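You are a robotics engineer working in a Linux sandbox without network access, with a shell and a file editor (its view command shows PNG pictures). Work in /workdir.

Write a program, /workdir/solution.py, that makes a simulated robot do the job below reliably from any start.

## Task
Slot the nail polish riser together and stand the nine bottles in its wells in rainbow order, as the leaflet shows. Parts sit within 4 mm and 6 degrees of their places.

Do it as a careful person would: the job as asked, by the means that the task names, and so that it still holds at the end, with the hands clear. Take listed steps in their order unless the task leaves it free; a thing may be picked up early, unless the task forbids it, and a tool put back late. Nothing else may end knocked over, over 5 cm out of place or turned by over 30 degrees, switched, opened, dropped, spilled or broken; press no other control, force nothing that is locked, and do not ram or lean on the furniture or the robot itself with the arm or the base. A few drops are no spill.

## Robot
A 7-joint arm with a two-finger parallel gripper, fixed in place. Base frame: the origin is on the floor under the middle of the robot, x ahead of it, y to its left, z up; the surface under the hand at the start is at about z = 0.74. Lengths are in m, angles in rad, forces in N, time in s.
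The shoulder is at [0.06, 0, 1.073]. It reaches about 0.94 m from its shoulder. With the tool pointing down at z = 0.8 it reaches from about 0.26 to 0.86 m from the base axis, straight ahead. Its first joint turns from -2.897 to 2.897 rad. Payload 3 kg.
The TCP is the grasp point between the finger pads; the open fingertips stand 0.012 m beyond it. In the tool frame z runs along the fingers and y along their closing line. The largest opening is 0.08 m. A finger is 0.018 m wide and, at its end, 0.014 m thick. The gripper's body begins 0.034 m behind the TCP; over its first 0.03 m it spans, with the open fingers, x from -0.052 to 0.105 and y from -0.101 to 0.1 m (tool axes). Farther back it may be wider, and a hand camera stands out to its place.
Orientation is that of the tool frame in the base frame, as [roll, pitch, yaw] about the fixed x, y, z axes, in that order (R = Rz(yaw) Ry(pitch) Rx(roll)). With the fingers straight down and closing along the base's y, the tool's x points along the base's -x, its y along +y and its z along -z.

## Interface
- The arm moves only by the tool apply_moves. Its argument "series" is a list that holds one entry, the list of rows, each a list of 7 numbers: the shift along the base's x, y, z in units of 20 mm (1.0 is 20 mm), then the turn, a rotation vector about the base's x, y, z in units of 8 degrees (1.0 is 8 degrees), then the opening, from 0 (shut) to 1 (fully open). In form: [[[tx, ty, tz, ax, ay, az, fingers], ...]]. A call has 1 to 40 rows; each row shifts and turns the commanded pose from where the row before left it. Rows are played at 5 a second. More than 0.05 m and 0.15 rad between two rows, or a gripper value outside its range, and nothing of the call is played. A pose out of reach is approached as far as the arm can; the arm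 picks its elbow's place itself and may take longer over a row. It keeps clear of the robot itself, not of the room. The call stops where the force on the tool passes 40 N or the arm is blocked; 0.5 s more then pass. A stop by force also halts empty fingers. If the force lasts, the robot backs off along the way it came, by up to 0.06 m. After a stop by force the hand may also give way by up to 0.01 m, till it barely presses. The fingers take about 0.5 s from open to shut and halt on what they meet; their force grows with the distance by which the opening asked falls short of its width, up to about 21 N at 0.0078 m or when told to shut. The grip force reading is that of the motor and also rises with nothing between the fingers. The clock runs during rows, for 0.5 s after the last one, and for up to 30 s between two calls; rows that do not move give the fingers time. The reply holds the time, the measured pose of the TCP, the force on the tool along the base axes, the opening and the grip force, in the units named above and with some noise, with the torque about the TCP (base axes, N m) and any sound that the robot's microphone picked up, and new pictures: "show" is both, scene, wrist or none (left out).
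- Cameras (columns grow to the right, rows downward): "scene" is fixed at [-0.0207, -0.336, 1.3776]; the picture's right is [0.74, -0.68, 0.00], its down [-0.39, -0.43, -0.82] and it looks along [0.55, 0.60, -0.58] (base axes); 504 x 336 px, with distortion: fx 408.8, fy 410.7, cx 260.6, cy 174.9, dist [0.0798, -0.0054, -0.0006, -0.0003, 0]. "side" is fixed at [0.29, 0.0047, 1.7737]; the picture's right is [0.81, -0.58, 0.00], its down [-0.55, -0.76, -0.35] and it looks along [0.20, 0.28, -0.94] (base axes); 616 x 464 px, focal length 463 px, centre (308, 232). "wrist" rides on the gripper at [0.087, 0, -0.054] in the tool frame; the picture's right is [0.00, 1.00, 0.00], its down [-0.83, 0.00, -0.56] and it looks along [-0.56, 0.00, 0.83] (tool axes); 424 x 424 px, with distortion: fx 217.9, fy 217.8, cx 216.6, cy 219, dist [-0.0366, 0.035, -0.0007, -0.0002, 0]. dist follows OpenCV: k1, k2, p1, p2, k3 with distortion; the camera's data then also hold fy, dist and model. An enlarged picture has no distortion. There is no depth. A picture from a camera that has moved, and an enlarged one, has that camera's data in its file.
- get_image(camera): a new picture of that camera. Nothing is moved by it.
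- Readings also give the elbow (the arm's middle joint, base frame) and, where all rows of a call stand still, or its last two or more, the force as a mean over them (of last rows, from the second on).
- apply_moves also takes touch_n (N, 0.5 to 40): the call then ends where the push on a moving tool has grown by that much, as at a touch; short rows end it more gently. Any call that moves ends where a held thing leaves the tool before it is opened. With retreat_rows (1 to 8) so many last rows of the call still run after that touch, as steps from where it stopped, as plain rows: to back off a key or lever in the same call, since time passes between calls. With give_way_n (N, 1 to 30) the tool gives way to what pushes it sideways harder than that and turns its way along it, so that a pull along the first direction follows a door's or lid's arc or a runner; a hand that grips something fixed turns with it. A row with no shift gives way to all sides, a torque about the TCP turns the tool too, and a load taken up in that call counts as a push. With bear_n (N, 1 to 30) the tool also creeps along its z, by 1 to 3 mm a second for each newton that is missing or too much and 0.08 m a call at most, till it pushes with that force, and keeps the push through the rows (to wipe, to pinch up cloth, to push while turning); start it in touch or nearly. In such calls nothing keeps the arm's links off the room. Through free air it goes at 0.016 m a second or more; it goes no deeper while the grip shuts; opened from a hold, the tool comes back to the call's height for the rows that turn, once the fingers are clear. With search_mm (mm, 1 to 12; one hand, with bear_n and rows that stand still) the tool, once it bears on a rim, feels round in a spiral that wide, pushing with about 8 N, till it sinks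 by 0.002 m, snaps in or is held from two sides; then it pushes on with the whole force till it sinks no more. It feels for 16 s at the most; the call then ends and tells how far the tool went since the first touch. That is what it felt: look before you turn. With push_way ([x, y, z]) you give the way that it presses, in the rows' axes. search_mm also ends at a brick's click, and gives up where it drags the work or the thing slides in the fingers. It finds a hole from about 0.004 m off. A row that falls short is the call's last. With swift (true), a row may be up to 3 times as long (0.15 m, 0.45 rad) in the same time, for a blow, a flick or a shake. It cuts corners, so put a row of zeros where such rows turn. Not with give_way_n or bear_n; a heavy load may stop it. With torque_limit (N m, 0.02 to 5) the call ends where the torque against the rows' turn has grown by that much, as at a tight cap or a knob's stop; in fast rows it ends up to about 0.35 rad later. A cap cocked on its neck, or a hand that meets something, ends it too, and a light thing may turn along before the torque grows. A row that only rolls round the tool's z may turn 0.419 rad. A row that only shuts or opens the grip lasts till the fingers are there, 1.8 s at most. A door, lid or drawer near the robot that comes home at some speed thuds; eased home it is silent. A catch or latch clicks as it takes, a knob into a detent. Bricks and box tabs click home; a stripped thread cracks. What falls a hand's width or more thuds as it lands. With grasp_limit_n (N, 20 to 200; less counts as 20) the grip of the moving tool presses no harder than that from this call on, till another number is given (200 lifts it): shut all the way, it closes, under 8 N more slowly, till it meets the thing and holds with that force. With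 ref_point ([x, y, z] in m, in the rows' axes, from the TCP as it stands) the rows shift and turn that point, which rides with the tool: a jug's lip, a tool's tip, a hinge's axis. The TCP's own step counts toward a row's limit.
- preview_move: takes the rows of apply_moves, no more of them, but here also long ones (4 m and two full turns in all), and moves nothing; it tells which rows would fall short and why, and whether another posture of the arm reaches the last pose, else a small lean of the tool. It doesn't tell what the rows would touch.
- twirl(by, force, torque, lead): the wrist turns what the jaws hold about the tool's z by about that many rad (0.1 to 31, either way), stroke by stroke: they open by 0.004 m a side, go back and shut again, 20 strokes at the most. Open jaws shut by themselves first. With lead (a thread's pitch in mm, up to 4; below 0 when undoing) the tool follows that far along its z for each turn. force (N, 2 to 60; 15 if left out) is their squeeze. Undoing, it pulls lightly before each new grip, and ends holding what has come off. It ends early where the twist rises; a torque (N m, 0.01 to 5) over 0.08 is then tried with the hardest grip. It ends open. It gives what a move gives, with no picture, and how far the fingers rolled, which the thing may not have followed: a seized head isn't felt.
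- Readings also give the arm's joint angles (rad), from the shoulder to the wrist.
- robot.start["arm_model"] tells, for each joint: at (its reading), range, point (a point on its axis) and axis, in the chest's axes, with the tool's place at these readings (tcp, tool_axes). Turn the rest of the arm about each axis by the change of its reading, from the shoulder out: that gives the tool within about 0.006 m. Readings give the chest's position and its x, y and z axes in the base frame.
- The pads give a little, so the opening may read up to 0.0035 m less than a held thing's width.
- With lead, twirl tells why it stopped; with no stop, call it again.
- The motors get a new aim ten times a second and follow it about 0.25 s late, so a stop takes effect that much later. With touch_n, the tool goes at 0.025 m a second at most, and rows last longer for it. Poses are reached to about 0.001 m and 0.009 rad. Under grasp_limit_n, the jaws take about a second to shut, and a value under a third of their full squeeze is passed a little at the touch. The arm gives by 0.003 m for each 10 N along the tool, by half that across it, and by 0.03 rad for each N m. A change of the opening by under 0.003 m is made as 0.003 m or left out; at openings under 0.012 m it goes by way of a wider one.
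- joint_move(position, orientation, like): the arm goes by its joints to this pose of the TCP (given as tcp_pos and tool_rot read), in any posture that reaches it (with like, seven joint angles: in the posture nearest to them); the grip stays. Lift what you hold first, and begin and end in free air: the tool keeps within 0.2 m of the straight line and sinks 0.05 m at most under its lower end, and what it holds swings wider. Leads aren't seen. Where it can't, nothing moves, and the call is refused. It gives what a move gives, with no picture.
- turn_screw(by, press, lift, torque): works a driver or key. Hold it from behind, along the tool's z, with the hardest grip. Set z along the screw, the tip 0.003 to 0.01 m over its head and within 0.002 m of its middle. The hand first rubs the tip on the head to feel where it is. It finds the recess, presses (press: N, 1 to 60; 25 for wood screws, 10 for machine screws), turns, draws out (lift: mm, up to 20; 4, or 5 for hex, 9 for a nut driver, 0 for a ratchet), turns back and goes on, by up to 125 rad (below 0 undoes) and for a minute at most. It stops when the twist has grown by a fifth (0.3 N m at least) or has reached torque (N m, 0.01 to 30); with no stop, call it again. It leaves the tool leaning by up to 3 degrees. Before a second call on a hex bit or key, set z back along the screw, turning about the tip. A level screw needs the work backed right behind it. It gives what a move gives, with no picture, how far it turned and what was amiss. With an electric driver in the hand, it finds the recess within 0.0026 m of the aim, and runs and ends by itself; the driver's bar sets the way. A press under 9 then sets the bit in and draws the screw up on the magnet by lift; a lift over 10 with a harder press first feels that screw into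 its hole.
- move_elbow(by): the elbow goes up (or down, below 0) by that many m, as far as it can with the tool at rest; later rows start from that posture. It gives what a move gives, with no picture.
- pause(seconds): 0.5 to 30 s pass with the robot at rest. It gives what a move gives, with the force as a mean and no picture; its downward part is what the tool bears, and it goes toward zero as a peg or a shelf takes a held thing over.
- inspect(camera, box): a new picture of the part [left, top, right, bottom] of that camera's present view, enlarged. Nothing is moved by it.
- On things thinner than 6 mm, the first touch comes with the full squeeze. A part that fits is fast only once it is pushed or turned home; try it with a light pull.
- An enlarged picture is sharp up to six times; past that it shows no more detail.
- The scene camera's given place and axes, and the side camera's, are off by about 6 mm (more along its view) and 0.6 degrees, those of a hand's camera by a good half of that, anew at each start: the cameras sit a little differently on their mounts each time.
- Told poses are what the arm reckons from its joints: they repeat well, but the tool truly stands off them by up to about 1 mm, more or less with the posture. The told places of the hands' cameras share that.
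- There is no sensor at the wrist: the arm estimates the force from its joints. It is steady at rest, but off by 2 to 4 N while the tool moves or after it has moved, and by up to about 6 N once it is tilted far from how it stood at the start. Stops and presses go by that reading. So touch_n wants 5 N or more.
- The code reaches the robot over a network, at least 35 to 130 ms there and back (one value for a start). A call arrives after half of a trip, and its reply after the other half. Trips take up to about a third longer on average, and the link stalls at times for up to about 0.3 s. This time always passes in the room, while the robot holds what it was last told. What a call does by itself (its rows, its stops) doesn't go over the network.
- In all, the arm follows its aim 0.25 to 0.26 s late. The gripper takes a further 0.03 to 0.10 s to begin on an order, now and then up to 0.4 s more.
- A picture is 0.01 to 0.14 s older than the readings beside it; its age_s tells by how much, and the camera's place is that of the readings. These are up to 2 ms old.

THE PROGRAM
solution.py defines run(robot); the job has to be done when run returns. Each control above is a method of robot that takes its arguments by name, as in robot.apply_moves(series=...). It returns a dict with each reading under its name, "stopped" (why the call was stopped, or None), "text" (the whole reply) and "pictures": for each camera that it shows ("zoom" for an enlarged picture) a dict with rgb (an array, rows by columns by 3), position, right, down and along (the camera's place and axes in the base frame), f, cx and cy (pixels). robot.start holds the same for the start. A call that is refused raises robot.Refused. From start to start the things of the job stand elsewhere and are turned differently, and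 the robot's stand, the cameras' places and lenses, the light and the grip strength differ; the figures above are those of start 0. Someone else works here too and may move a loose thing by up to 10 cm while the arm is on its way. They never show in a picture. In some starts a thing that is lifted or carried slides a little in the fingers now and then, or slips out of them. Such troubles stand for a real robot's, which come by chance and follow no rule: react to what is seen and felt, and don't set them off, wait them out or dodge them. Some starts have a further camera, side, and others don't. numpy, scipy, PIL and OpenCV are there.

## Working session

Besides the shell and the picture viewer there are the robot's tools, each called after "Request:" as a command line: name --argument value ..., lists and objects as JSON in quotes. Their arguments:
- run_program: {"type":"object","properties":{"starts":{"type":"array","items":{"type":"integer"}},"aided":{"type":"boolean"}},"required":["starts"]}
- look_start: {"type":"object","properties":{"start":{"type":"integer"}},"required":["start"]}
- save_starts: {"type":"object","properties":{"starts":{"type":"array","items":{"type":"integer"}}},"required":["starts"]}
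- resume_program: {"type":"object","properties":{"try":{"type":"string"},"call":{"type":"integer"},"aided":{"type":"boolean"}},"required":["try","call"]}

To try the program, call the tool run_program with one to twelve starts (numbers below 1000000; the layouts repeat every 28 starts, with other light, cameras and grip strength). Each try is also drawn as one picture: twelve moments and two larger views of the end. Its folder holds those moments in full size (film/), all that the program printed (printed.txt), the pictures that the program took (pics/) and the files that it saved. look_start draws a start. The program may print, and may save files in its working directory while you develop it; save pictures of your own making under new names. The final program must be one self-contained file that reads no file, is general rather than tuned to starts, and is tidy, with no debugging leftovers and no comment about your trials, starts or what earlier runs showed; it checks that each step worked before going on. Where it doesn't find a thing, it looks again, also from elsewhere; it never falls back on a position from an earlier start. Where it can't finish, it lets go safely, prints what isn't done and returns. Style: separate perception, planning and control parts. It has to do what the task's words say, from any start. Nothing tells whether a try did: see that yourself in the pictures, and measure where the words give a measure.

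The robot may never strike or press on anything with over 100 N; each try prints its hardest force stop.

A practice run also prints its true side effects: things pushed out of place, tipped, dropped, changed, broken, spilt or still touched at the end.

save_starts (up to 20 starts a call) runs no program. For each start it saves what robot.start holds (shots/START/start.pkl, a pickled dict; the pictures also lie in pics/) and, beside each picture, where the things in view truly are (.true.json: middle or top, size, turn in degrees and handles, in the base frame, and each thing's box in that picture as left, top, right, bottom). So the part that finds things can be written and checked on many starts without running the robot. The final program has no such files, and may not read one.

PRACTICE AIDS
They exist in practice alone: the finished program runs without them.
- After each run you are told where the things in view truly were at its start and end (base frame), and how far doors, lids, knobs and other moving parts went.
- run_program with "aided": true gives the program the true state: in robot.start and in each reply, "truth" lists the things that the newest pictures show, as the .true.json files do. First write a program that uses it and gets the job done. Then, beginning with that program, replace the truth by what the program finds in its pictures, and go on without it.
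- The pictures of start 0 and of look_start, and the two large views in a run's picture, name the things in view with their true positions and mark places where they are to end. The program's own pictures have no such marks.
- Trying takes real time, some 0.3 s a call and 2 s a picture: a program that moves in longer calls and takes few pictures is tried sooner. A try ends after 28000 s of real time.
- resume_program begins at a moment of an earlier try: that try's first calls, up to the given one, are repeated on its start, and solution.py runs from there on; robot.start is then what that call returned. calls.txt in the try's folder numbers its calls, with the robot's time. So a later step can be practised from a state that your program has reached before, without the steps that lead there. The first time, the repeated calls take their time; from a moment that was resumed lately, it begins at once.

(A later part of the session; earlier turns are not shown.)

```bash
cd /workdir && cat src/30_find.py src/35_world.py
```

```text
# Against the grey felt: each polish's hue, how far a hue may differ from it (degrees), and its chroma.
PAINTS = {"red": (0, 15, 0.4), "orange": (19, 11, 0.55), "yellow": (48, 11, 0.55), "green": (118, 40, 0.2),
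          "teal": (181, 25, 0.25), "blue": (231, 22, 0.36), "purple": (275, 24, 0.28), "pink": (329, 19, 0.28)}


def warmth(image):
    """How much redder than blue each pixel is: high for wood, near zero for felt."""
    return (image[..., 0] - image[..., 2]) / (image.sum(-1) + 30)


def tint(view, name):
    """How far each pixel looks like a polish, "white" plastic, a white "ridge" or a "hollow" in wood: 0 to 1."""
    def surroundings(image, operation, span):
        size = int(span * view.f / (view.eye[2] - TABLE_Z)) | 1
        return np.maximum(cv2.morphologyEx(image, operation, np.ones((size, size), np.uint8)), 0.01)

    if name not in view.cache:
        hue, saturation, value = cv2.split(cv2.cvtColor(view.image / view.camera.grey, cv2.COLOR_RGB2HSV))
        chroma = saturation * value
        woody = ramp(np.abs(hue - 33), 30, 15) * ramp(saturation, 0.08, 0.18)
        if name == "white":
            likeness = ramp(value, 1.05, 1.35) * ramp(chroma, 0.32, 0.22) * (1 - woody)
        elif name == "ridge":
            likeness = tint(view, "white") * ramp(value / surroundings(value, cv2.MORPH_OPEN, 20 * MM), 1.1, 1.3)
        elif name == "hollow":
            likeness = woody * ramp(value / surroundings(value, cv2.MORPH_CLOSE, 45 * MM), 0.86, 0.68)
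        elif name == "black":
            likeness = ramp(value, 0.78, 0.52) * ramp(chroma, 0.18, 0.11)
        else:
            middle, width, vivid = PAINTS[name]
            likeness = ramp(np.abs((hue - middle + 180) % 360 - 180), width, 0.55 * width)
            likeness *= ramp(chroma, 0.6 * vivid, vivid)
        view.cache[name] = likeness
    return view.cache[name]


def find_felt(views):
    """The felt board, as the grey rectangle with wood around it: its pose, +y away from the robot, and a score."""
    grid = Grid(np.eye(4), (-0.8, 1.5), (-1.4, 1.4), 10 * MM)
    warm, shown = grid.blend(views, lambda view: cv2.GaussianBlur(warmth(view.image), (0, 0), 1.0), TABLE_Z + 4 * MM)
    rim = FELT.edges[::2]
    inner, outer = rim[:, POINT] - 15 * MM * rim[:, FLANK], rim[:, POINT] + 15 * MM * rim[:, FLANK]
    near = np.linalg.norm(grid.points(0)[..., :2], axis=-1) < 1.0
    best = (-1, None)
    for yaw in np.arange(0, 180, 1.5) * DEG:
        layers = zip(*(grid.gather(image, offsets, yaw) for image in (warm, shown) for offsets in (inner, outer)))
        score = near * sum(np.clip((wood - felt) / 0.06, -1, 1) * a * b for felt, wood, a, b in layers) / len(rim)
        if score.max() > best[0]:
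            best = (score.max(), grid.pose(*np.unravel_index(score.argmax(), score.shape), TABLE_Z, yaw))
    score, pose = best
    return (pose if pose[:2, 1] @ pose[:2, 3] > 0 else pose @ flat_pose(0, 0, 0, np.pi)), score


def felt_grey(views, felt):
    """The felt's colour in these views: that of its pixels which are neither wood nor polish."""
    grid = Grid(felt, (-0.42, 0.42), (-0.15, 0.15), 5 * MM)
    colours = np.vstack([image[shown > 0] for image, shown in (grid.redraw(v, v.image, FELT_Z) for v in views)])
    warm = warmth(colours)
    return np.median(colours[np.abs(warm - np.percentile(warm, 30)) < 0.01], axis=0).astype(np.float32)


def table_grid(felt, cell=3 * MM):
    return Grid(felt, TABLE_X, TABLE_Y, cell)


def find_cloth(views, felt):
    """The cloth, as a block round the red area that is too large for a bottle; None if there is none."""
    grid = table_grid(felt, 6 * MM)
    red = grid.blend(views, lambda view: tint(view, "red"), TABLE_Z + 30 * MM)[0] > 0.4
    red = cv2.morphologyEx(cv2.dilate(red.astype(np.uint8), None), cv2.MORPH_OPEN, np.ones((12, 12), np.uint8))
    rows, columns = np.nonzero(red)
    if not len(rows):
        return None
    xs, ys = (ticks[[found.min(), found.max()]] / MM for ticks, found in ((grid.xs, columns), (grid.ys, rows)))
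    return Thing("cloth", Shape([box(xs, ys, (0, 70), 12)]), felt)


@dataclass
class Pattern:
    """How a part that rests in a certain way is spotted: a tint, and points (mm) with and without it."""
    tint: str
    marked: list
    plain: list
    rest: np.ndarray = field(default_factory=pose_of)
    turn: float = np.pi


def spots(xs, ys, zs):
    return list(itertools.product(xs, ys, zs))


def panel_patterns():
    tops = [(y + dy, z + dz) for y, z in zip(STEP_Y / MM, TREAD_Z / MM) for dy, dz in ((-17, 0), (-3, 15), (3, 15), (17, 0))]
    upright = Pattern("ridge", [(0, y, z) for y, z in tops], [(x, y, z) for x in (-13, 13) for y, z in tops],
                      pose_of(UP * HOLDER_FLOOR), 2 * np.pi)
    inside = [(y, z - 5) for y, z in tops] + [(y, 5) for y in range(-70, 71, 20)] + [(70, 30), (70, 55)]
    outside = [(y, z + 7) for y, z in tops] + [(y, -7) for y in range(-70, 71, 20)] + [(82, 20), (82, 60), (-82, 12)]
    return [upright] + [Pattern("white", [(4 * side, y, z) for y, z in inside], [(4 * side, y, z) for y, z in outside],
                                pose_of(UP * 4 * MM, (0, -side * np.pi / 2, 0)), 2 * np.pi) for side in (-1, 1)]


PATTERNS = {
    BASE: [Pattern("hollow", spots((-105, 105), range(-66, 67, 22), [16]),
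                   spots((-116, -93, 93, 116), range(-66, 67, 33), [16]) + spots((-105, 105), (-82, 82), [16]))],
    SHELF: [Pattern("hollow", spots((-68, -52, -8, 8, 52, 68), (-8, 8), [16]) + spots((-105, 105), (-4, 0, 4), [16]),
                    spots((-88, -30, 30, 88), (-14, 0, 14), [16]) + spots((-105, 105), (-16, 16), [16]))],
    PANEL: panel_patterns(),
}


def scan(views, grid, pattern, level, count, taken=()):
    """The poses on this level, outside the things `taken`, at which the pattern shows best; with their scores."""
    points = moved(pattern.rest, np.array(pattern.marked + pattern.plain) * MM)
    weights = np.repeat([1 / len(pattern.marked), -1 / len(pattern.plain)], [len(pattern.marked), len(pattern.plain)])
    heights = np.round(points[:, 2], 3)
    layers = {z: grid.blend(views, lambda view: tint(view, pattern.tint), level + z)[0] for z in set(heights)}
    yaws = np.arange(0, pattern.turn, 3 * DEG)
    scores = np.array([sum(float(weight) * layer for z, image in layers.items() for weight, layer in
                           zip(weights[heights == z], grid.gather(image, points[heights == z], yaw))) for yaw in yaws])
    best, found = scores.max(0), []
    promising = best > 0.15
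    best[promising] *= room_at(grid.points(level + heights.mean())[promising], taken) > 9 * MM
    for _ in range(count):
        row, column = np.unravel_index(best.argmax(), best.shape)
        found.append((best[row, column], grid.pose(row, column, level, yaws[scores[:, row, column].argmax()]) @ pattern.rest))
        cv2.circle(best, (int(column), int(row)), int(20 * MM / grid.cell), -1, -1)
    return [(score, pose) for score, pose in found if score > 0.15]


def overlaps(thing, others):
    """Whether the thing would take up room that another one has."""
    return any(gap_between(thing, other) < -3.5 * MM for other in others if other.name != thing.name)


def find_parts(shape, views, felt, others, count, levels=(FELT_Z - 2 * MM,)):
    """The poses of up to `count` parts of this shape that aren't among the other things."""
    def is_new(pose, things):
        return not any(thing.shape is shape and distance(thing.pose, pose) < 15 * MM for thing in things)

    candidates, found = [], []
    for pattern, level in itertools.product(PATTERNS[shape], levels):
        for score, pose in scan(views, table_grid(felt), pattern, level, 10):
            if score > 0.5 and is_new(pose, others):
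                result = fit(Thing("part", shape, pose), views, others, (3, 3, 4, 3, 3, 3))
                if result.match > shape.match and result.shown > 0.3:
                    candidates.append((score * result.match, result.pose))
    for _, pose in sorted(candidates, key=lambda candidate: -candidate[0]):
        part = Thing("part %d" % len(found), shape, pose)
        if len(found) < count and is_new(pose, others + found) and not overlaps(part, others + found):
            found.append(part)
    return [part.pose for part in found]


def holder_under(panels):
    """The pose of the holder, if these two panels stand in it; else None."""
    first, second = panels
    offset = inverse(first) @ second
    if np.abs(np.abs(offset[:3, 3]) - (48 * MM, 0, 0)).max() > 10 * MM or max(tilt_of(first), tilt_of(second)) > 8 * DEG:
        return None
    middle = moved(first, (offset[0, 3] / 2, 10 * MM, 0))
    return flat_pose(middle[0], middle[1], FELT_Z, yaw_of(first[:3, 0]))


def bottle_colours(bottle, views, others):
    """How well the views show the bottle's polish where its body would be, and white where its cap would be."""
    others = [other for other in others if other.name != bottle.name]
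    seen = []
    for name, local, screens in ((bottle.name, BODY_POINTS, [CAP]), ("white", CAP_POINTS, [CAP_DOT, BOTTLE.solids[0]])):
        points, values = moved(bottle.pose, local), [[0.3]]
        for view in views:
            eye, pixels = moved(inverse(bottle.pose), view.eye), view.project(points)
            clear = (sample(view.clear, pixels) > 0.99) & in_sight(view, points, others, 1 * MM)
            for screen in screens:
                clear &= ~screen.blocks(eye, local, 1 * MM)
            values.append(sample(tint(view, name), pixels[clear]))
        seen.append(np.concatenate(values).mean())
    return seen


def bottle_attitudes(middle, level):
    """The ways a bottle can lean or lie with the middle of its body over this point."""
    for tilt, out in itertools.product(np.array([20, 42, 65, 90]) * DEG, spokes(24)):
        axis = out * np.sin(tilt) + UP * np.cos(tilt)
        foot = middle - 18 * MM * axis
        yield axis_pose((foot[0], foot[1], level + BOTTLE_RADIUS * np.sin(tilt)), axis)


def bottle_credit(bottle, match, views, others):
    """How sure it is that this bottle is where a fit with this match has put it."""
    body, cap = bottle_colours(bottle, views, others)
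    return match * ramp(body, 0.15, 0.5) * ramp(cap, 0.3, 0.65)


def find_bottle(colour, views, felt, others, levels=(FELT_Z - 3 * MM,)):
    """The pose of the bottle of this colour, or None."""
    others = [other for other in others if other.name != colour]
    disc = [(*point[:2], 18) for point in np.vstack([spokes(8) * 11, spokes(4) * 5])]
    pattern = Pattern(colour, disc, [(*point[:2], 18) for point in spokes(12) * 34], turn=DEG)
    places = [pose for level in levels for _, pose in scan(views, table_grid(felt), pattern, level, 10, others)]
    guesses = itertools.chain([(places, 4)], ((bottle_attitudes(place[:3, 3], place[2, 3]), 9) for place in places[:6]))
    best = (0.45, None)
    for poses, sway in guesses:
        rated = [(np.prod(bottle_colours(Thing(colour, BOTTLE, pose), views, [])), pose) for pose in poses]
        for rating, pose in sorted(rated, key=lambda entry: -entry[0])[:3]:
            if rating > 0.1 and best[0] < 0.6:
                result = fit(Thing(colour, BOTTLE, pose), views, others, (4, 4, 4, sway, sway, 0))
                bottle = Thing(colour, BOTTLE, result.pose)
                credit = bottle_credit(bottle, result.match, views, others)
                if credit > best[0] and not overlaps(bottle, others):
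                    best = (credit, result.pose)
        if best[0] >= 0.6:
            break
    return best[1]


@dataclass(eq=False)
class Place:
    """Where a part belongs, in the frame of the riser's base, and how deep it goes in there."""
    name: str
    shape: Shape
    pose: np.ndarray
    depth: float

    def takes(self, part):
        return part.shape is self.shape and (self.shape is not BOTTLE or part.name == self.name)


def leaflet_places():
    """The places in the leaflet's order: panels, shelves, then the bottles row by row from the top."""
    floor = BOARD - SLOT_DEPTH
    places = [Place(side + " panel", PANEL, pose_of((x, 0, floor)), SLOT_DEPTH)
              for side, x in (("left", -SLOT_X), ("right", SLOT_X))]
    places += [Place(level + " shelf", SHELF, pose_of((0, y, floor + z)), TAB_HEIGHT)
               for level, y, z in zip(("bottom", "middle", "top"), STEP_Y, TREAD_Z)]
    places += [Place(colour, BOTTLE, pose_of((x, y, floor + z + BOARD - WELL_DEPTH)), WELL_DEPTH)
               for row, y, z in zip(RAINBOW, STEP_Y[::-1], TREAD_Z[::-1]) for colour, x in zip(row, WELL_X)]
    return places


PLACES = leaflet_places()


class World:
    """What is believed about the table and everything on it, and how pictures keep that up to date."""

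    def __init__(self, felt):
        self.set_felt(felt)
        self.base = Thing("base", BASE, felt, lost=True)
        self.parts = [Thing("panel %d" % i, PANEL, felt, lost=True) for i in (1, 2)]
        self.parts += [Thing("shelf %d" % i, SHELF, felt, lost=True) for i in (1, 2, 3)]
        self.parts += [Thing(colour, BOTTLE, felt, lost=True) for colour in COLOURS]
        self.clutter = {}
        self.held, self.hold = None, None      # the part in the hand, and its pose in the tool frame

    def set_felt(self, felt):
        """Sets the felt's pose, and with it the floor of the work and the leaflet that leans behind it."""
        self.felt = felt
        self.floor = [Thing("felt", FELT, felt), Thing("table", Shape([box((-2e3, 2e3), (-2e3, 2e3), (-99, 0), 2e3)]), felt)]
        self.leaflet = Thing("leaflet", Shape([box((-450, 450), (0, 200), (0, 330), 500)]),
                             felt @ pose_of((0, FELT_HALF[1] + 10 * MM, 0), (-25 * DEG, 0, 0)))

    def things(self, without=()):
        """Everything on the table whose place is known, but for what the hand holds."""
        return [thing for thing in [self.base] + self.parts + list(self.clutter.values())
                if not thing.lost and thing is not self.held and thing not in without]

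    def load(self, tool):
        """The held part as it is with the hand at this pose, or None."""
        return self.held and self.held.at(tool @ self.hold)

    def missing(self):
        return [thing for thing in [self.base] + self.parts if thing.lost]

    def occupant(self, place):
        """The part that sits in this place, or None."""
        for part in self.things():
            if place.takes(part):
                shift, turn = mismatch(part.shape, inverse(self.base.pose) @ part.pose, place.pose)
                if shift < 4 * MM and turn < 6 * DEG:
                    return part
        return None

    def riser(self):
        """The base and the parts that sit in their places on it."""
        return [self.base] + [part for part in map(self.occupant, PLACES) if part]

    def loose(self):
        riser = self.riser()
        return [part for part in self.things(without=riser) if part in self.parts]

    def carriers(self, place):
        """The parts that a part rests on in this place."""
        below = {PANEL: [], SHELF: PLACES[:2], BOTTLE: [other for other in PLACES[2:5] if other.pose[1, 3] == place.pose[1, 3]]}
        return [(other, part) for other in below[place.shape] if (part := self.occupant(other))]

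    def seat(self, place):
        """The pose that a part gets in this place, going by the parts that carry it."""
        nominal = self.base.pose @ place.pose
        seats = [aligned(part.shape, part.pose, nominal) @ inverse(other.pose) for other, part in self.carriers(place)]
        if len(seats) != 2:
            return seats[0] @ place.pose if seats else nominal
        left, right = (moved(seat @ place.pose, (x, 0, TAB_HEIGHT / 2)) for seat, x in zip(seats, (-SLOT_X, SLOT_X)))
        across, up = unit(right - left), nominal[:3, 2]
        return frame_of((left + right) / 2 - up * TAB_HEIGHT / 2, across, np.cross(up, across), up)

    def take(self, part, tool, grip):
        """Notes that the hand has closed on a part, which the pads centre between them."""
        self.held, self.hold = part, inverse(grip)
        self.hold[[0, 2], 3] = (inverse(tool) @ aligned(part.shape, part.pose, tool @ self.hold))[[0, 2], 3]

    def measure(self, part, views, spread):
        """Fits a part near where it is believed to be. Returns whether it is there; None if it is out of sight."""
        others = self.things(without=[part])
        result = fit(part, views, others, spread)
        if result.count < 25:
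            return None
        there = result.match > part.shape.match - 0.05
        if there and part.shape is BOTTLE:
            there = bottle_colours(part.at(result.pose), views, others)[0] > 0.2
        if there:
            part.pose = result.pose
        return bool(there)

    def measure_hold(self, view):
        """Fits the held part in the hand, where it may have slid or swung. Returns whether it is there."""
        def attempt(slide, spread):
            guess = self.load(shifted(view.tool, -UP * slide * MM))
            return fit(guess, [view], self.things(), spread, view.tool, held=True)

        results = [attempt(0, (1.5, 0.4, 1, 0.5, 1.5, 0.5))]
        if results[0].match < 0.8:
            results += [attempt(slide, (4, 0.5, 4, 0.7, 6, 0.7)) for slide in (0, 7, 14, 21)]
        if max(result.match for result in results) < 0.7:
            results.append(attempt(8, (12, 1, 12, 2, 25, 2)))
        best = max(results, key=lambda result: result.match * (result.count > 40))
        if best.match > 0.6:
            self.held.pose, self.hold = best.pose, inverse(view.tool) @ best.pose
        return best.match > 0.6

    def measure_riser(self, views, spread):
        """As `measure`, for the base and everything that sits on it, as one."""
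        members = self.riser()
        riser = joined("riser", members)
        result = fit(riser, views, self.things(without=members), spread)
        if result.count < 25:
            return None
        if result.match > riser.shape.match:
            self.carry_along(members, result.pose)
        return bool(result.match > riser.shape.match)

    @staticmethod
    def carry_along(members, pose):
        change = pose @ inverse(members[0].pose)
        for member in members:
            member.pose = change @ member.pose

    def review(self, view):
        """Marks as lost every loose part that this view ought to show well, and doesn't."""
        for part in self.loose():
            outline = Outline(view, part, self.things(without=[part]))
            if len(outline) > 0.5 * outline.possible and outline.scale.mean() > 0.6 / MM:
                pose = part.pose
                part.lost = self.measure(part, [view], (1.5, 1.5, 1, 0.5, 0.5, 0.5)) is False
                part.pose = pose

    def recheck(self, views):
        """Measures every part anew in these views, and marks as lost those that are no longer there."""
        if not self.base.lost and self.measure_riser(views, (4, 4, 1, 1, 1, 2)) is False:
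            self.base.lost = True
        for part in self.things(without=self.riser()[1:] if self.base.lost else ()):
            if part in self.parts and self.measure(part, views, (3, 3, 2, 2, 2, 2)) is False:
                part.lost = True

    def find_base(self, views):
        """Looks for the base, bare or with what had been fitted to it."""
        members = self.riser()
        others = self.things(without=members)
        if len(members) == 1:
            poses = find_parts(BASE, views, self.felt, others, 1)
        else:
            riser = joined("riser", members)
            shifts = sorted(itertools.product(np.arange(-90, 91, 30) * MM, repeat=2), key=np.linalg.norm)
            fits = (fit(riser.at(shifted(riser.pose, (*shift, 0))), views[-2:], others, (12, 12, 2, 1, 1, 8)) for shift in shifts)
            poses = itertools.islice((result.pose for result in fits if result.match > 0.62 and result.count > 100), 1)
        for pose in poses:
            away = flat_pose(0, 0, 0, yaw_of(pose[:3, 3]) - np.pi / 2)
            self.carry_along(members, aligned(BASE, pose, away) if len(members) == 1 else pose)
            self.base.lost = False

    def find_first_base(self, views):
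        """Looks for the base in one view at a time, as views don't agree before their camera is calibrated."""
        for view in views:
            if self.base.lost:
                self.find_base([view])

    def find_surroundings(self, views):
        self.set_felt(fit(self.floor[0], views, [self.base], (8, 8, 0, 0, 0, 1.2)).pose)
        if cloth := find_cloth(views, self.felt):
            self.clutter["cloth"] = cloth

    def find(self, views, thorough=False):
        """Looks for the lost things in these views; if `thorough`, also on top of the riser."""
        if self.base.lost:
            self.find_base(views)
        levels = [FELT_Z - 2 * MM] + [FELT_Z + z for z in (BOARD, *(TREAD_Z + 22 * MM)) if thorough]
        for shape in (SHELF, PANEL):
            wanted = [part for part in self.missing() if part.shape is shape]
            others = self.things(without=self.clutter.values())
            poses = find_parts(shape, views, self.felt, others, len(wanted), levels) if wanted else []
            for part, pose in zip(wanted, poses):
                part.pose, part.lost = pose, False
            if shape is PANEL and len(poses) == 2 and (holder := holder_under(poses)) is not None:
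                self.clutter["holder"] = Thing("holder", HOLDER, holder)
        for bottle in self.missing():
            pose = find_bottle(bottle.name, views, self.felt, self.things(), levels) if bottle.shape is BOTTLE else None
            if pose is not None:
                bottle.pose, bottle.lost = pose, False
```

```bash
cd /workdir && cat src/40_reach.py src/45_plan.py
```

```text
# ======================================================================================
# Planning
# ======================================================================================

class Reach:
    """The arm's kinematics with the elbow up, to tell which poses it reaches with room to spare."""

    def __init__(self, start):
        model = start["arm_model"]
        chest = frame_of(start["chest position"], *start["chest axes"])
        self.at = np.array(model["at"])
        self.points = moved(chest, model["point"])
        self.axes = unit(model["axis"]) @ chest[:3, :3].T
        self.tool = chest @ frame_of(model["tcp"], *model["tool_axes"])
        self.low, self.high = np.array(model["range"]).T
        self.low += (0.2, 0.15, 0.3, 0.55, 0.3, 0.15, 0.08)
        self.high -= (0.2, 0.15, 0.3, 0.08, 0.3, 0.2, 0.08)

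    def forward(self, joints):
        """For each row of joint angles: the tool's pose, and every joint's place and axis."""
        chain = np.tile(np.eye(4), (len(joints), 1, 1))
        points, axes = [], []
        for point, axis, angles in zip(self.points, self.axes, (joints - self.at).T):
            points.append(chain[:, :3, :3] @ point + chain[:, :3, 3])
            axes.append(chain[:, :3, :3] @ axis)
            step = np.tile(np.eye(4), (len(joints), 1, 1))
            step[:, :3, :3] = Rotation.from_rotvec(np.outer(angles, axis)).as_matrix()
            step[:, :3, 3] = point - step[:, :3, :3] @ point
            chain = chain @ step
        return chain @ self.tool, np.stack(points, 1), np.stack(axes, 1)

    def solve(self, poses):
        """For each pose: the least spare joint travel (below zero if out of reach), and the joints' places."""
        poses = np.array(poses)
        bearings = np.arctan2(poses[:, 1, 3], poses[:, 0, 3])
        joints = np.tile([0, 0.3, 0, 1.9, 0, 1.1, 0.0], (len(poses), 1))
        joints[:, 0] = bearings
        joints[:, 6] = bearings - np.array([tool_angles(pose)[0] for pose in poses])
        damping = np.diag([3e-4, 3e-4, 6e-3, 3e-4, 6e-4, 3e-4, 3e-4])
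        for _ in range(30):
            tools, points, axes = self.forward(joints)
            turns = Rotation.from_matrix(poses[:, :3, :3] @ tools[:, :3, :3].transpose(0, 2, 1)).as_rotvec()
            errors = np.hstack([poses[:, :3, 3] - tools[:, :3, 3], 0.3 * turns])
            if np.abs(errors).max() < 1 * MM:
                break
            rates = np.concatenate([np.cross(axes, tools[:, None, :3, 3] - points), 0.3 * axes], -1)
            steps = np.linalg.solve(rates @ rates.transpose(0, 2, 1) + damping, rates @ errors[..., None])
            joints += np.clip(steps[..., 0], -0.35, 0.35)
        spare = np.minimum(joints - self.low, self.high - joints).min(1)
        spare = np.minimum(spare, 4 * (np.linalg.norm(points[:, 4, :2], axis=1) - 0.25))    # wrist from the body
        return np.where(np.abs(errors).max(1) < 3 * MM, spare, -1.0), points


HOVER = 80 * MM                     # the hand looks at a part, or at its place, from this far above it
CRUISE_Z = FELT_Z + BOTTLE_HEIGHT + 15 * MM    # fingers and load cross the table at this height at least
ROOMY = 12 * MM                     # more clearance than this is no better


class Space:
    """Tells how far the hand, the arm and a load stay from the given things and from the surroundings."""

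    def __init__(self, world, things):
        self.world = world
        self.points = np.vstack([moved(thing.pose, thing.shape.skin) for thing in things] + [np.zeros((0, 3))])

    def near(self, point, radius):
        return self.points[(np.abs(self.points - point) < radius).all(1)]

    def hand(self, tool, opening):
        solids = hand_solids(round(opening / MM))
        corners = moved(tool, np.vstack([solid.corners for solid in solids]))
        if room_at(corners, self.world.floor).min() < 0.9 * MM:
            return -1.0
        local = moved(inverse(tool), self.points)
        local = local[(np.abs(local[:, :2]) < 0.14).all(1) & (local[:, 2] < 0.045)]
        gaps = [solid.gap(local).min(initial=np.inf) for solid in solids]
        return min(*gaps, room_at(corners, [self.world.leaflet]).min() - 8 * MM)

    def forearm(self, joints):
        along = np.linspace(joints[3], joints[4], 6)
        gaps = [np.linalg.norm(self.near(point, 0.1) - point, axis=1).min(initial=np.inf) for point in along]
        return min(*gaps, room_at(along, self.world.floor + [self.world.leaflet]).min()) - 75 * MM

    def load(self, part):
        return min(room_at(self.near(part.middle, part.shape.radius + 30 * MM), [part]).min(initial=np.inf),
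                   room_at(moved(part.pose, part.shape.corners), [self.world.leaflet]).min())


@dataclass(eq=False)
class Grip:
    """A way to hold a part: the hand's pose in the part's frame, the width between the pads, and a cost."""
    pose: np.ndarray
    width: float
    cost: float


def grips_of(shape):
    if shape is PANEL:
        return [Grip(tool_pose((0, y * MM, z * MM), heading * DEG, pitch * DEG), 8 * MM, cost + abs(pitch) / 30)
                for y, z, heading, cost in ((36, 74, 90, 0), (50, 78, 90, 0.5), (36, 74, -90, 2))
                for pitch in (0, -15, 15, -30, 30)]
    if shape is SHELF:
        return [Grip(tool_pose((x * MM, 0, BOARD + abs(pitch) / 15 * MM), 0, pitch * DEG), 46 * MM,
                     (x / 45) ** 2 + abs(pitch) / 30)
                for x in (0, -20, 20, -40, 40, -60, 60, -85, 85) for pitch in (0, -12, 12, -24, 24, -36, 36)]
    steep = [Grip(tool_pose((0, 0, 68 * MM), 0, pitch * DEG), 17.5 * MM, abs(pitch) / 30) for pitch in (0, -10, 10, -22, 22)]
    slanted = [Grip(tool_pose((np.sign(pitch) * 3 * MM, 0, 65 * MM), 0, pitch * DEG), 17.5 * MM, 1)
               for pitch in (-35, 35, -42, 42, -50, 50, -58, 58, -66, 66)]
    return steep + slanted + [Grip(tool_pose((0, 0, 22 * MM), 0, pitch * DEG), 30 * MM, 3) for pitch in (-90, 90)]


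GRIPS = {shape: grips_of(shape) for shape in (PANEL, SHELF, BOTTLE)}


@dataclass
class Stance:
    """The hand at a part: the part's pose, the hand's pose, how far the fingers open there, and a cost."""
    part: np.ndarray
    tool: np.ndarray
    opening: float
    cost: float


def best_stance(reach, space, poses, grip, margins):
    """Of the part's (cost, pose) pairs, the one at which the hand has this grip most easily; None if it can't."""
    options = []
    for cost, pose in poses:
        tool = pose @ grip.pose
        lean = np.arccos(np.clip(-tool[2, 2], -1, 1))
        if lean < 68 * DEG and abs(tool[2, 1]) < 0.2:
            options.append((cost + lean / (60 * DEG) + 5 * abs(tool[2, 1]), pose, tool))
    if not options:
        return None
    spare, joints = reach.solve([shifted(tool, UP * lift) for lift in (0, HOVER) for _, _, tool in options])
    spare = spare.reshape(2, -1).min(0)
    costs = np.array([option[0] for option in options]) + 2 * ramp(spare, 0.25, 0)
    best = None
    for i in [i for i in np.argsort(costs) if spare[i] > 0][:60]:
        if best and costs[i] >= best.cost:
            break
        _, pose, tool = options[i]
        rooms = [min(space.hand(tool, grip.width + 2 * margin), margin + 4 * MM) for margin in margins]
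        opening = grip.width + 2 * margins[np.argmax(rooms)]
        room = min(max(rooms), space.forearm(joints[i]))
        if room > 1.5 * MM:
            room = min(room, *(space.hand(shifted(tool, UP * lift), opening) for lift in (15 * MM, 35 * MM, 60 * MM)))
        cost = costs[i] + 3 * ramp(room, min(ROOMY, max(margins) + 4 * MM), 0) ** 2
        if room > 1.5 * MM and (best is None or cost < best.cost):
            best = Stance(pose, tool, opening, cost)
    return best


def spun(shape, poses):
    """The (cost, pose) pairs with all their twins; a twin costs the more, the farther it is turned."""
    turning = 0.3 * (shape is BOTTLE)
    return [(cost + turning * (1 - twin[0, 0]), pose @ twin) for cost, pose in poses for twin in twins(shape)]


def pick_stance(reach, space, part, grip):
    pose = part.pose
    if part.shape is BOTTLE:
        heading = yaw_of(pose[:3, 2] if tilt_of(pose) > 5 * DEG else pose[:3, 3])
        pose = aligned(BOTTLE, pose, flat_pose(0, 0, 0, heading))
    return best_stance(reach, space, spun(part.shape, [(0, pose)]), grip, np.array([8, 6, 4, 2.5]) * MM)


def put_stance(reach, space, shape, goals, grip):
    return best_stance(reach, space, spun(shape, goals), grip, [4 * MM])


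@dataclass
class Move:
    """A part's way, in one grip, from where it is to its place or else to a free spot."""
    part: Thing
    grip: Grip
    pick: Stance
    put: Stance
    cost: float
    place: Place = None


def plan_move(reach, part, goals, space, shunned=()):
    """The easiest move of the part to one of the (cost, pose) goals, or None. A `shunned` grip costs more."""
    lifted = [space.load(part.at(shifted(part.pose, UP * lift))) for lift in (0, 10 * MM, 25 * MM, 50 * MM)]
    if min(lifted) < min(lifted[0], 0) - 2.5 * MM:
        return None
    best = None
    costs = {grip: grip.cost + shunned.count((part.name, grip)) for grip in GRIPS[part.shape]}
    for grip, cost in sorted(costs.items(), key=lambda entry: entry[1]):
        limit = best.cost if best else np.inf
        pick = pick_stance(reach, space, part, grip) if cost < limit else None
        put = put_stance(reach, space, part.shape, goals, grip) if pick and cost + pick.cost < limit else None
        if put and cost + pick.cost + put.cost < limit:
            best = Move(part, grip, pick, put, cost + pick.cost + put.cost)
    return best


def free_spots(world, part, lying=False, away_from=None):
    """(cost, pose) pairs at which the part can be set down on the felt or the table, well clear of all else."""
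    if part.shape is BOTTLE and lying:
        rests = [pose_of(UP * BOTTLE_RADIUS, (0, 0, yaw)) @ pose_of((-30 * MM, 0, 0), (0, np.pi / 2, 0))
                 for yaw in np.arange(8) * np.pi / 4]
    else:
        rests = [flat_pose(0, 0, 0, yaw) for yaw in np.arange(1 if part.shape is BOTTLE else 4) * np.pi / 4]
    grid = Grid(world.felt, (-0.44, 0.44), (-0.34, 0.14), 20 * MM)
    spots = grid.points(0).reshape(-1, 3)
    radii = np.linalg.norm(spots[:, :2], axis=1)
    spots = spots[(radii > 0.38) & (radii < 0.74)]
    if away_from is not None:
        spots = spots[np.linalg.norm((spots - away_from.middle)[:, :2], axis=1) > 0.17]
    places = []
    for rest in rests:
        turned = flat_pose(0, 0, 0, yaw_of(world.felt[:3, 0])) @ rest
        outline = spots[:, None] + moved(turned, part.shape.skin[::len(part.shape.skin) // 40]) * (1, 1, 0)
        inset = (FELT_HALF - np.abs(moved(inverse(world.felt), outline)[..., :2])).min(-1)
        on_felt, on_table = inset.min(1) > 12 * MM, inset.max(1) < -12 * MM
        room = room_at(outline + UP * (FELT_Z + 8 * MM), world.things(without=[part])).min(1)
        room = np.minimum(room, room_at(outline + UP * (FELT_Z + 8 * MM), [world.base]).min(1) - 35 * MM)
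        room = np.minimum(room, moved(inverse(world.felt), outline)[..., 1].min(1) - TABLE_Y[0])
        for i in np.flatnonzero((on_felt | on_table) & (room > 30 * MM)):
            pose = shifted(turned, spots[i] + UP * (FELT_Z if on_felt[i] else TABLE_Z))
            places.append((2 * ramp(room[i], 0.09, 0.03) + 2 * distance(pose, part.pose) + 0.3 * on_table[i], pose))
    chosen = []
    for cost, pose in sorted(places, key=lambda place: place[0]):
        if len(chosen) < 16 and all(distance(pose, other) > 50 * MM or pose[:3, 0] @ other[:3, 0] < 0.9
                                    or pose[:3, 2] @ other[:3, 2] < 0.9 for _, other in chosen):
            chosen.append((cost, pose))
    return chosen


def poses_between(a, b, stride, swing):
    """Poses from after `a` to `b`, at most `stride` and about `swing` apart, turning within the wrist's range."""
    start, end = tool_angles(a), tool_angles(b)
    count = int(max(1, np.ceil(distance(a, b) / stride), np.ceil(np.abs(end - start).sum() / swing)))
    return [tool_pose(a[:3, 3] + t * (b[:3, 3] - a[:3, 3]), *(start + t * (end - start)))
            for t in np.arange(1, count + 1) / count]


class Planner:
    """Chooses what to move next and by which way, from what the world model holds."""

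    def __init__(self, reach, world):
        self.reach, self.world = reach, world
        self.shunned = []

    def space(self, *without):
        return Space(self.world, self.world.things(without=without))

    def open_places(self):
        """The empty places of the leaflet's first step that isn't done."""
        for step in (PLACES[:2], PLACES[2:3], PLACES[3:4], PLACES[4:5], PLACES[5:8], PLACES[8:11], PLACES[11:]):
            if places := [place for place in step if not self.world.occupant(place)]:
                return places
        return []

    def next_move(self):
        """The next move of the job, a move that makes it possible, or None."""
        tasks = [(part, place) for place in self.open_places() for part in self.world.loose() if place.takes(part)]
        move = self.out_of_the_way() if len(self.world.riser()) == 1 else None
        if move is None:
            moves = [self.into_place(part, place, self.space(part)) for part, place in tasks]
            move = min(filter(None, moves), key=lambda move: move.cost, default=None)
        for part, place in tasks:
            move = move or self.regrip(part, place, self.space(part)) or self.unblock(part, place)
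        return move

    def seat_for(self, part, place):
        """The place's seat as a list of goals, which is empty while a loose part lies in the way."""
        seat = self.world.seat(place)
        in_the_way = [other for other in self.world.loose() if other is not part
                      and any(gap_between(part.at(shifted(seat, UP * lift)), other) < 0 for lift in (0, 40 * MM))]
        return [] if in_the_way else [(0, seat)]

    def into_place(self, part, place, space):
        move = plan_move(self.reach, part, self.seat_for(part, place), space, self.shunned)
        if move:
            move.place = place
        return move

    def set_aside(self, part, space, away_from=None):
        return plan_move(self.reach, part, free_spots(self.world, part, away_from=away_from), space, self.shunned)

    def regrip(self, part, place, space):
        """A move to a free spot from which the part can go on; a bottle may have to be laid another way first."""
        onward = self.space(part)
        spots = [spot for spot in free_spots(self.world, part) if self.into_place(part.at(spot[1]), place, onward)]
        move = plan_move(self.reach, part, spots, space, self.shunned)
        if move is None and part.shape is BOTTLE:
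            turned = [spot for spot in free_spots(self.world, part, lying=True)
                      if plan_move(self.reach, part.at(spot[1]), spots[:4], onward)]
            move = plan_move(self.reach, part, turned, space, self.shunned)
        return move

    def unblock(self, part, place):
        """A move that takes away a loose part which keeps the hand from this one."""
        loose = [other for other in self.world.loose() if other is not part]
        bare = self.space(part, *loose)
        wish = self.into_place(part, place, bare) or self.regrip(part, place, bare)
        if wish is None:
            return None

        def room(other):
            space = Space(self.world, [other])
            return min(space.hand(wish.pick.tool, wish.pick.opening), space.hand(wish.put.tool, wish.put.opening),
                       space.load(part.at(shifted(part.pose, UP * 20 * MM))), space.load(part.at(wish.put.part)))

        for other in sorted(loose, key=room):
            move = self.set_aside(other, self.space(other), part) if room(other) < 40 * MM else None
            if move:
                return move
        return None

    def out_of_the_way(self):
        """A move for a part that would be much harder to get at once the riser stands beside it, or None."""
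        def effort(part, things):
            space = Space(self.world, things)
            stances = ((grip, pick_stance(self.reach, space, part, grip)) for grip in GRIPS[part.shape])
            return min((grip.cost + stance.cost for grip, stance in stances if stance), default=np.inf)

        base = self.world.base
        for part in self.world.loose():
            if part.shape is not PANEL and gap_between(part, base) < 0.1:
                before = PLACES[:4] if part.shape is SHELF else [place for place in PLACES if place.name != part.name]
                riser = [Thing(place.name, place.shape, base.pose @ place.pose) for place in before]
                if effort(part, [base] + riser) > effort(part, [base]) + 3:
                    if move := self.set_aside(part, self.space(part)):
                        return move
        return None

    def put_down(self, move):
        """Plans the second half of the move anew for the way its part is really held. Returns whether there is one."""
        world, space = self.world, self.space()
        grip = Grip(inverse(world.hold), move.grip.width, 0)
        goals = self.seat_for(move.part, move.place) if move.place else [(0, move.put.part)]
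        put = put_stance(self.reach, space, move.part.shape, goals, grip)
        if put is None or not (move.place or space.load(move.part.at(put.part)) > 10 * MM):
            return self.put_away(move)
        move.put = put
        return True

    def put_away(self, move):
        """Sends the held part to a free spot instead. Returns whether there is one."""
        part, grip = move.part, Grip(inverse(self.world.hold), move.grip.width, 0)
        spots = free_spots(self.world, part) + [(3 + cost, pose) for cost, pose in free_spots(self.world, part, lying=True)]
        put = put_stance(self.reach, self.space(), part.shape, spots, grip)
        move.place, move.put = None, put or move.put
        return put is not None

    def are_free(self, poses, opening, margin):
        """For each pose, whether the arm reaches it and stays this far from everything, also a little lower."""
        space = self.space()
        spare, joints = self.reach.solve(poses)
        for pose, travel, links in zip(poses, spare, joints):
            lower = shifted(pose, -UP * 15 * MM)
            load = self.world.load(lower)
            yield (travel > -0.05 and min(space.hand(lower, opening), space.forearm(links)) > margin
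                   and (load is None or space.load(load) > margin))

    def path(self, start, end, opening):
        """Waypoints that lead up, across and down to `end`, as low as is safe; None if no height will do."""
        load = self.world.load(start)
        hanging = start[2, 3] - moved(load.pose, load.shape.corners)[:, 2].min() if load else 20 * MM
        lowest = CRUISE_Z + hanging if distance(start, end) > 30 * MM else 0
        middle = (start[:3, 3] + end[:3, 3]) / 2
        detour = tool_pose((*unit(middle[:2]) * 0.52, 0), (tool_angles(start)[0] + tool_angles(end)[0]) / 2)
        for corners in ([start, end], [start, detour, end]):
            for height in np.arange(max(start[2, 3], end[2, 3], lowest), 1.25, 15 * MM):
                level = [shifted(pose, UP * (height - pose[2, 3])) for pose in corners]
                poses = [pose for a, b in zip(level, level[1:]) for pose in poses_between(a, b, 30 * MM, 0.2)]
                if all(self.are_free(poses, opening, 8 * MM)):
                    return level + [end]
        return None

    def viewpoint(self, eye, target, away, heading, pitch):
        """A pose of the hand near this heading and pitch with `target` this far ahead of its camera, or None."""
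        options = sorted(itertools.product((0, -30, 30, -60, 60), (0, -10, 10, -20, 20, -32, 32)),
                         key=lambda change: abs(change[0]) / 2 + abs(change[1]))
        poses = [tool_pose((0, 0, 0), heading + turn * DEG, pitch + lean * DEG) for turn, lean in options]
        poses = [shifted(pose, target - moved(pose @ eye, UP * away)) for pose in poses]
        poses = [pose for pose, spare in zip(poses, self.reach.solve(poses)[0]) if spare > 0.05 and pose[2, 3] > TABLE_Z + 0.17]
        return next(itertools.compress(poses, self.are_free(poses, OPEN, 30 * MM)), None) if poses else None
```

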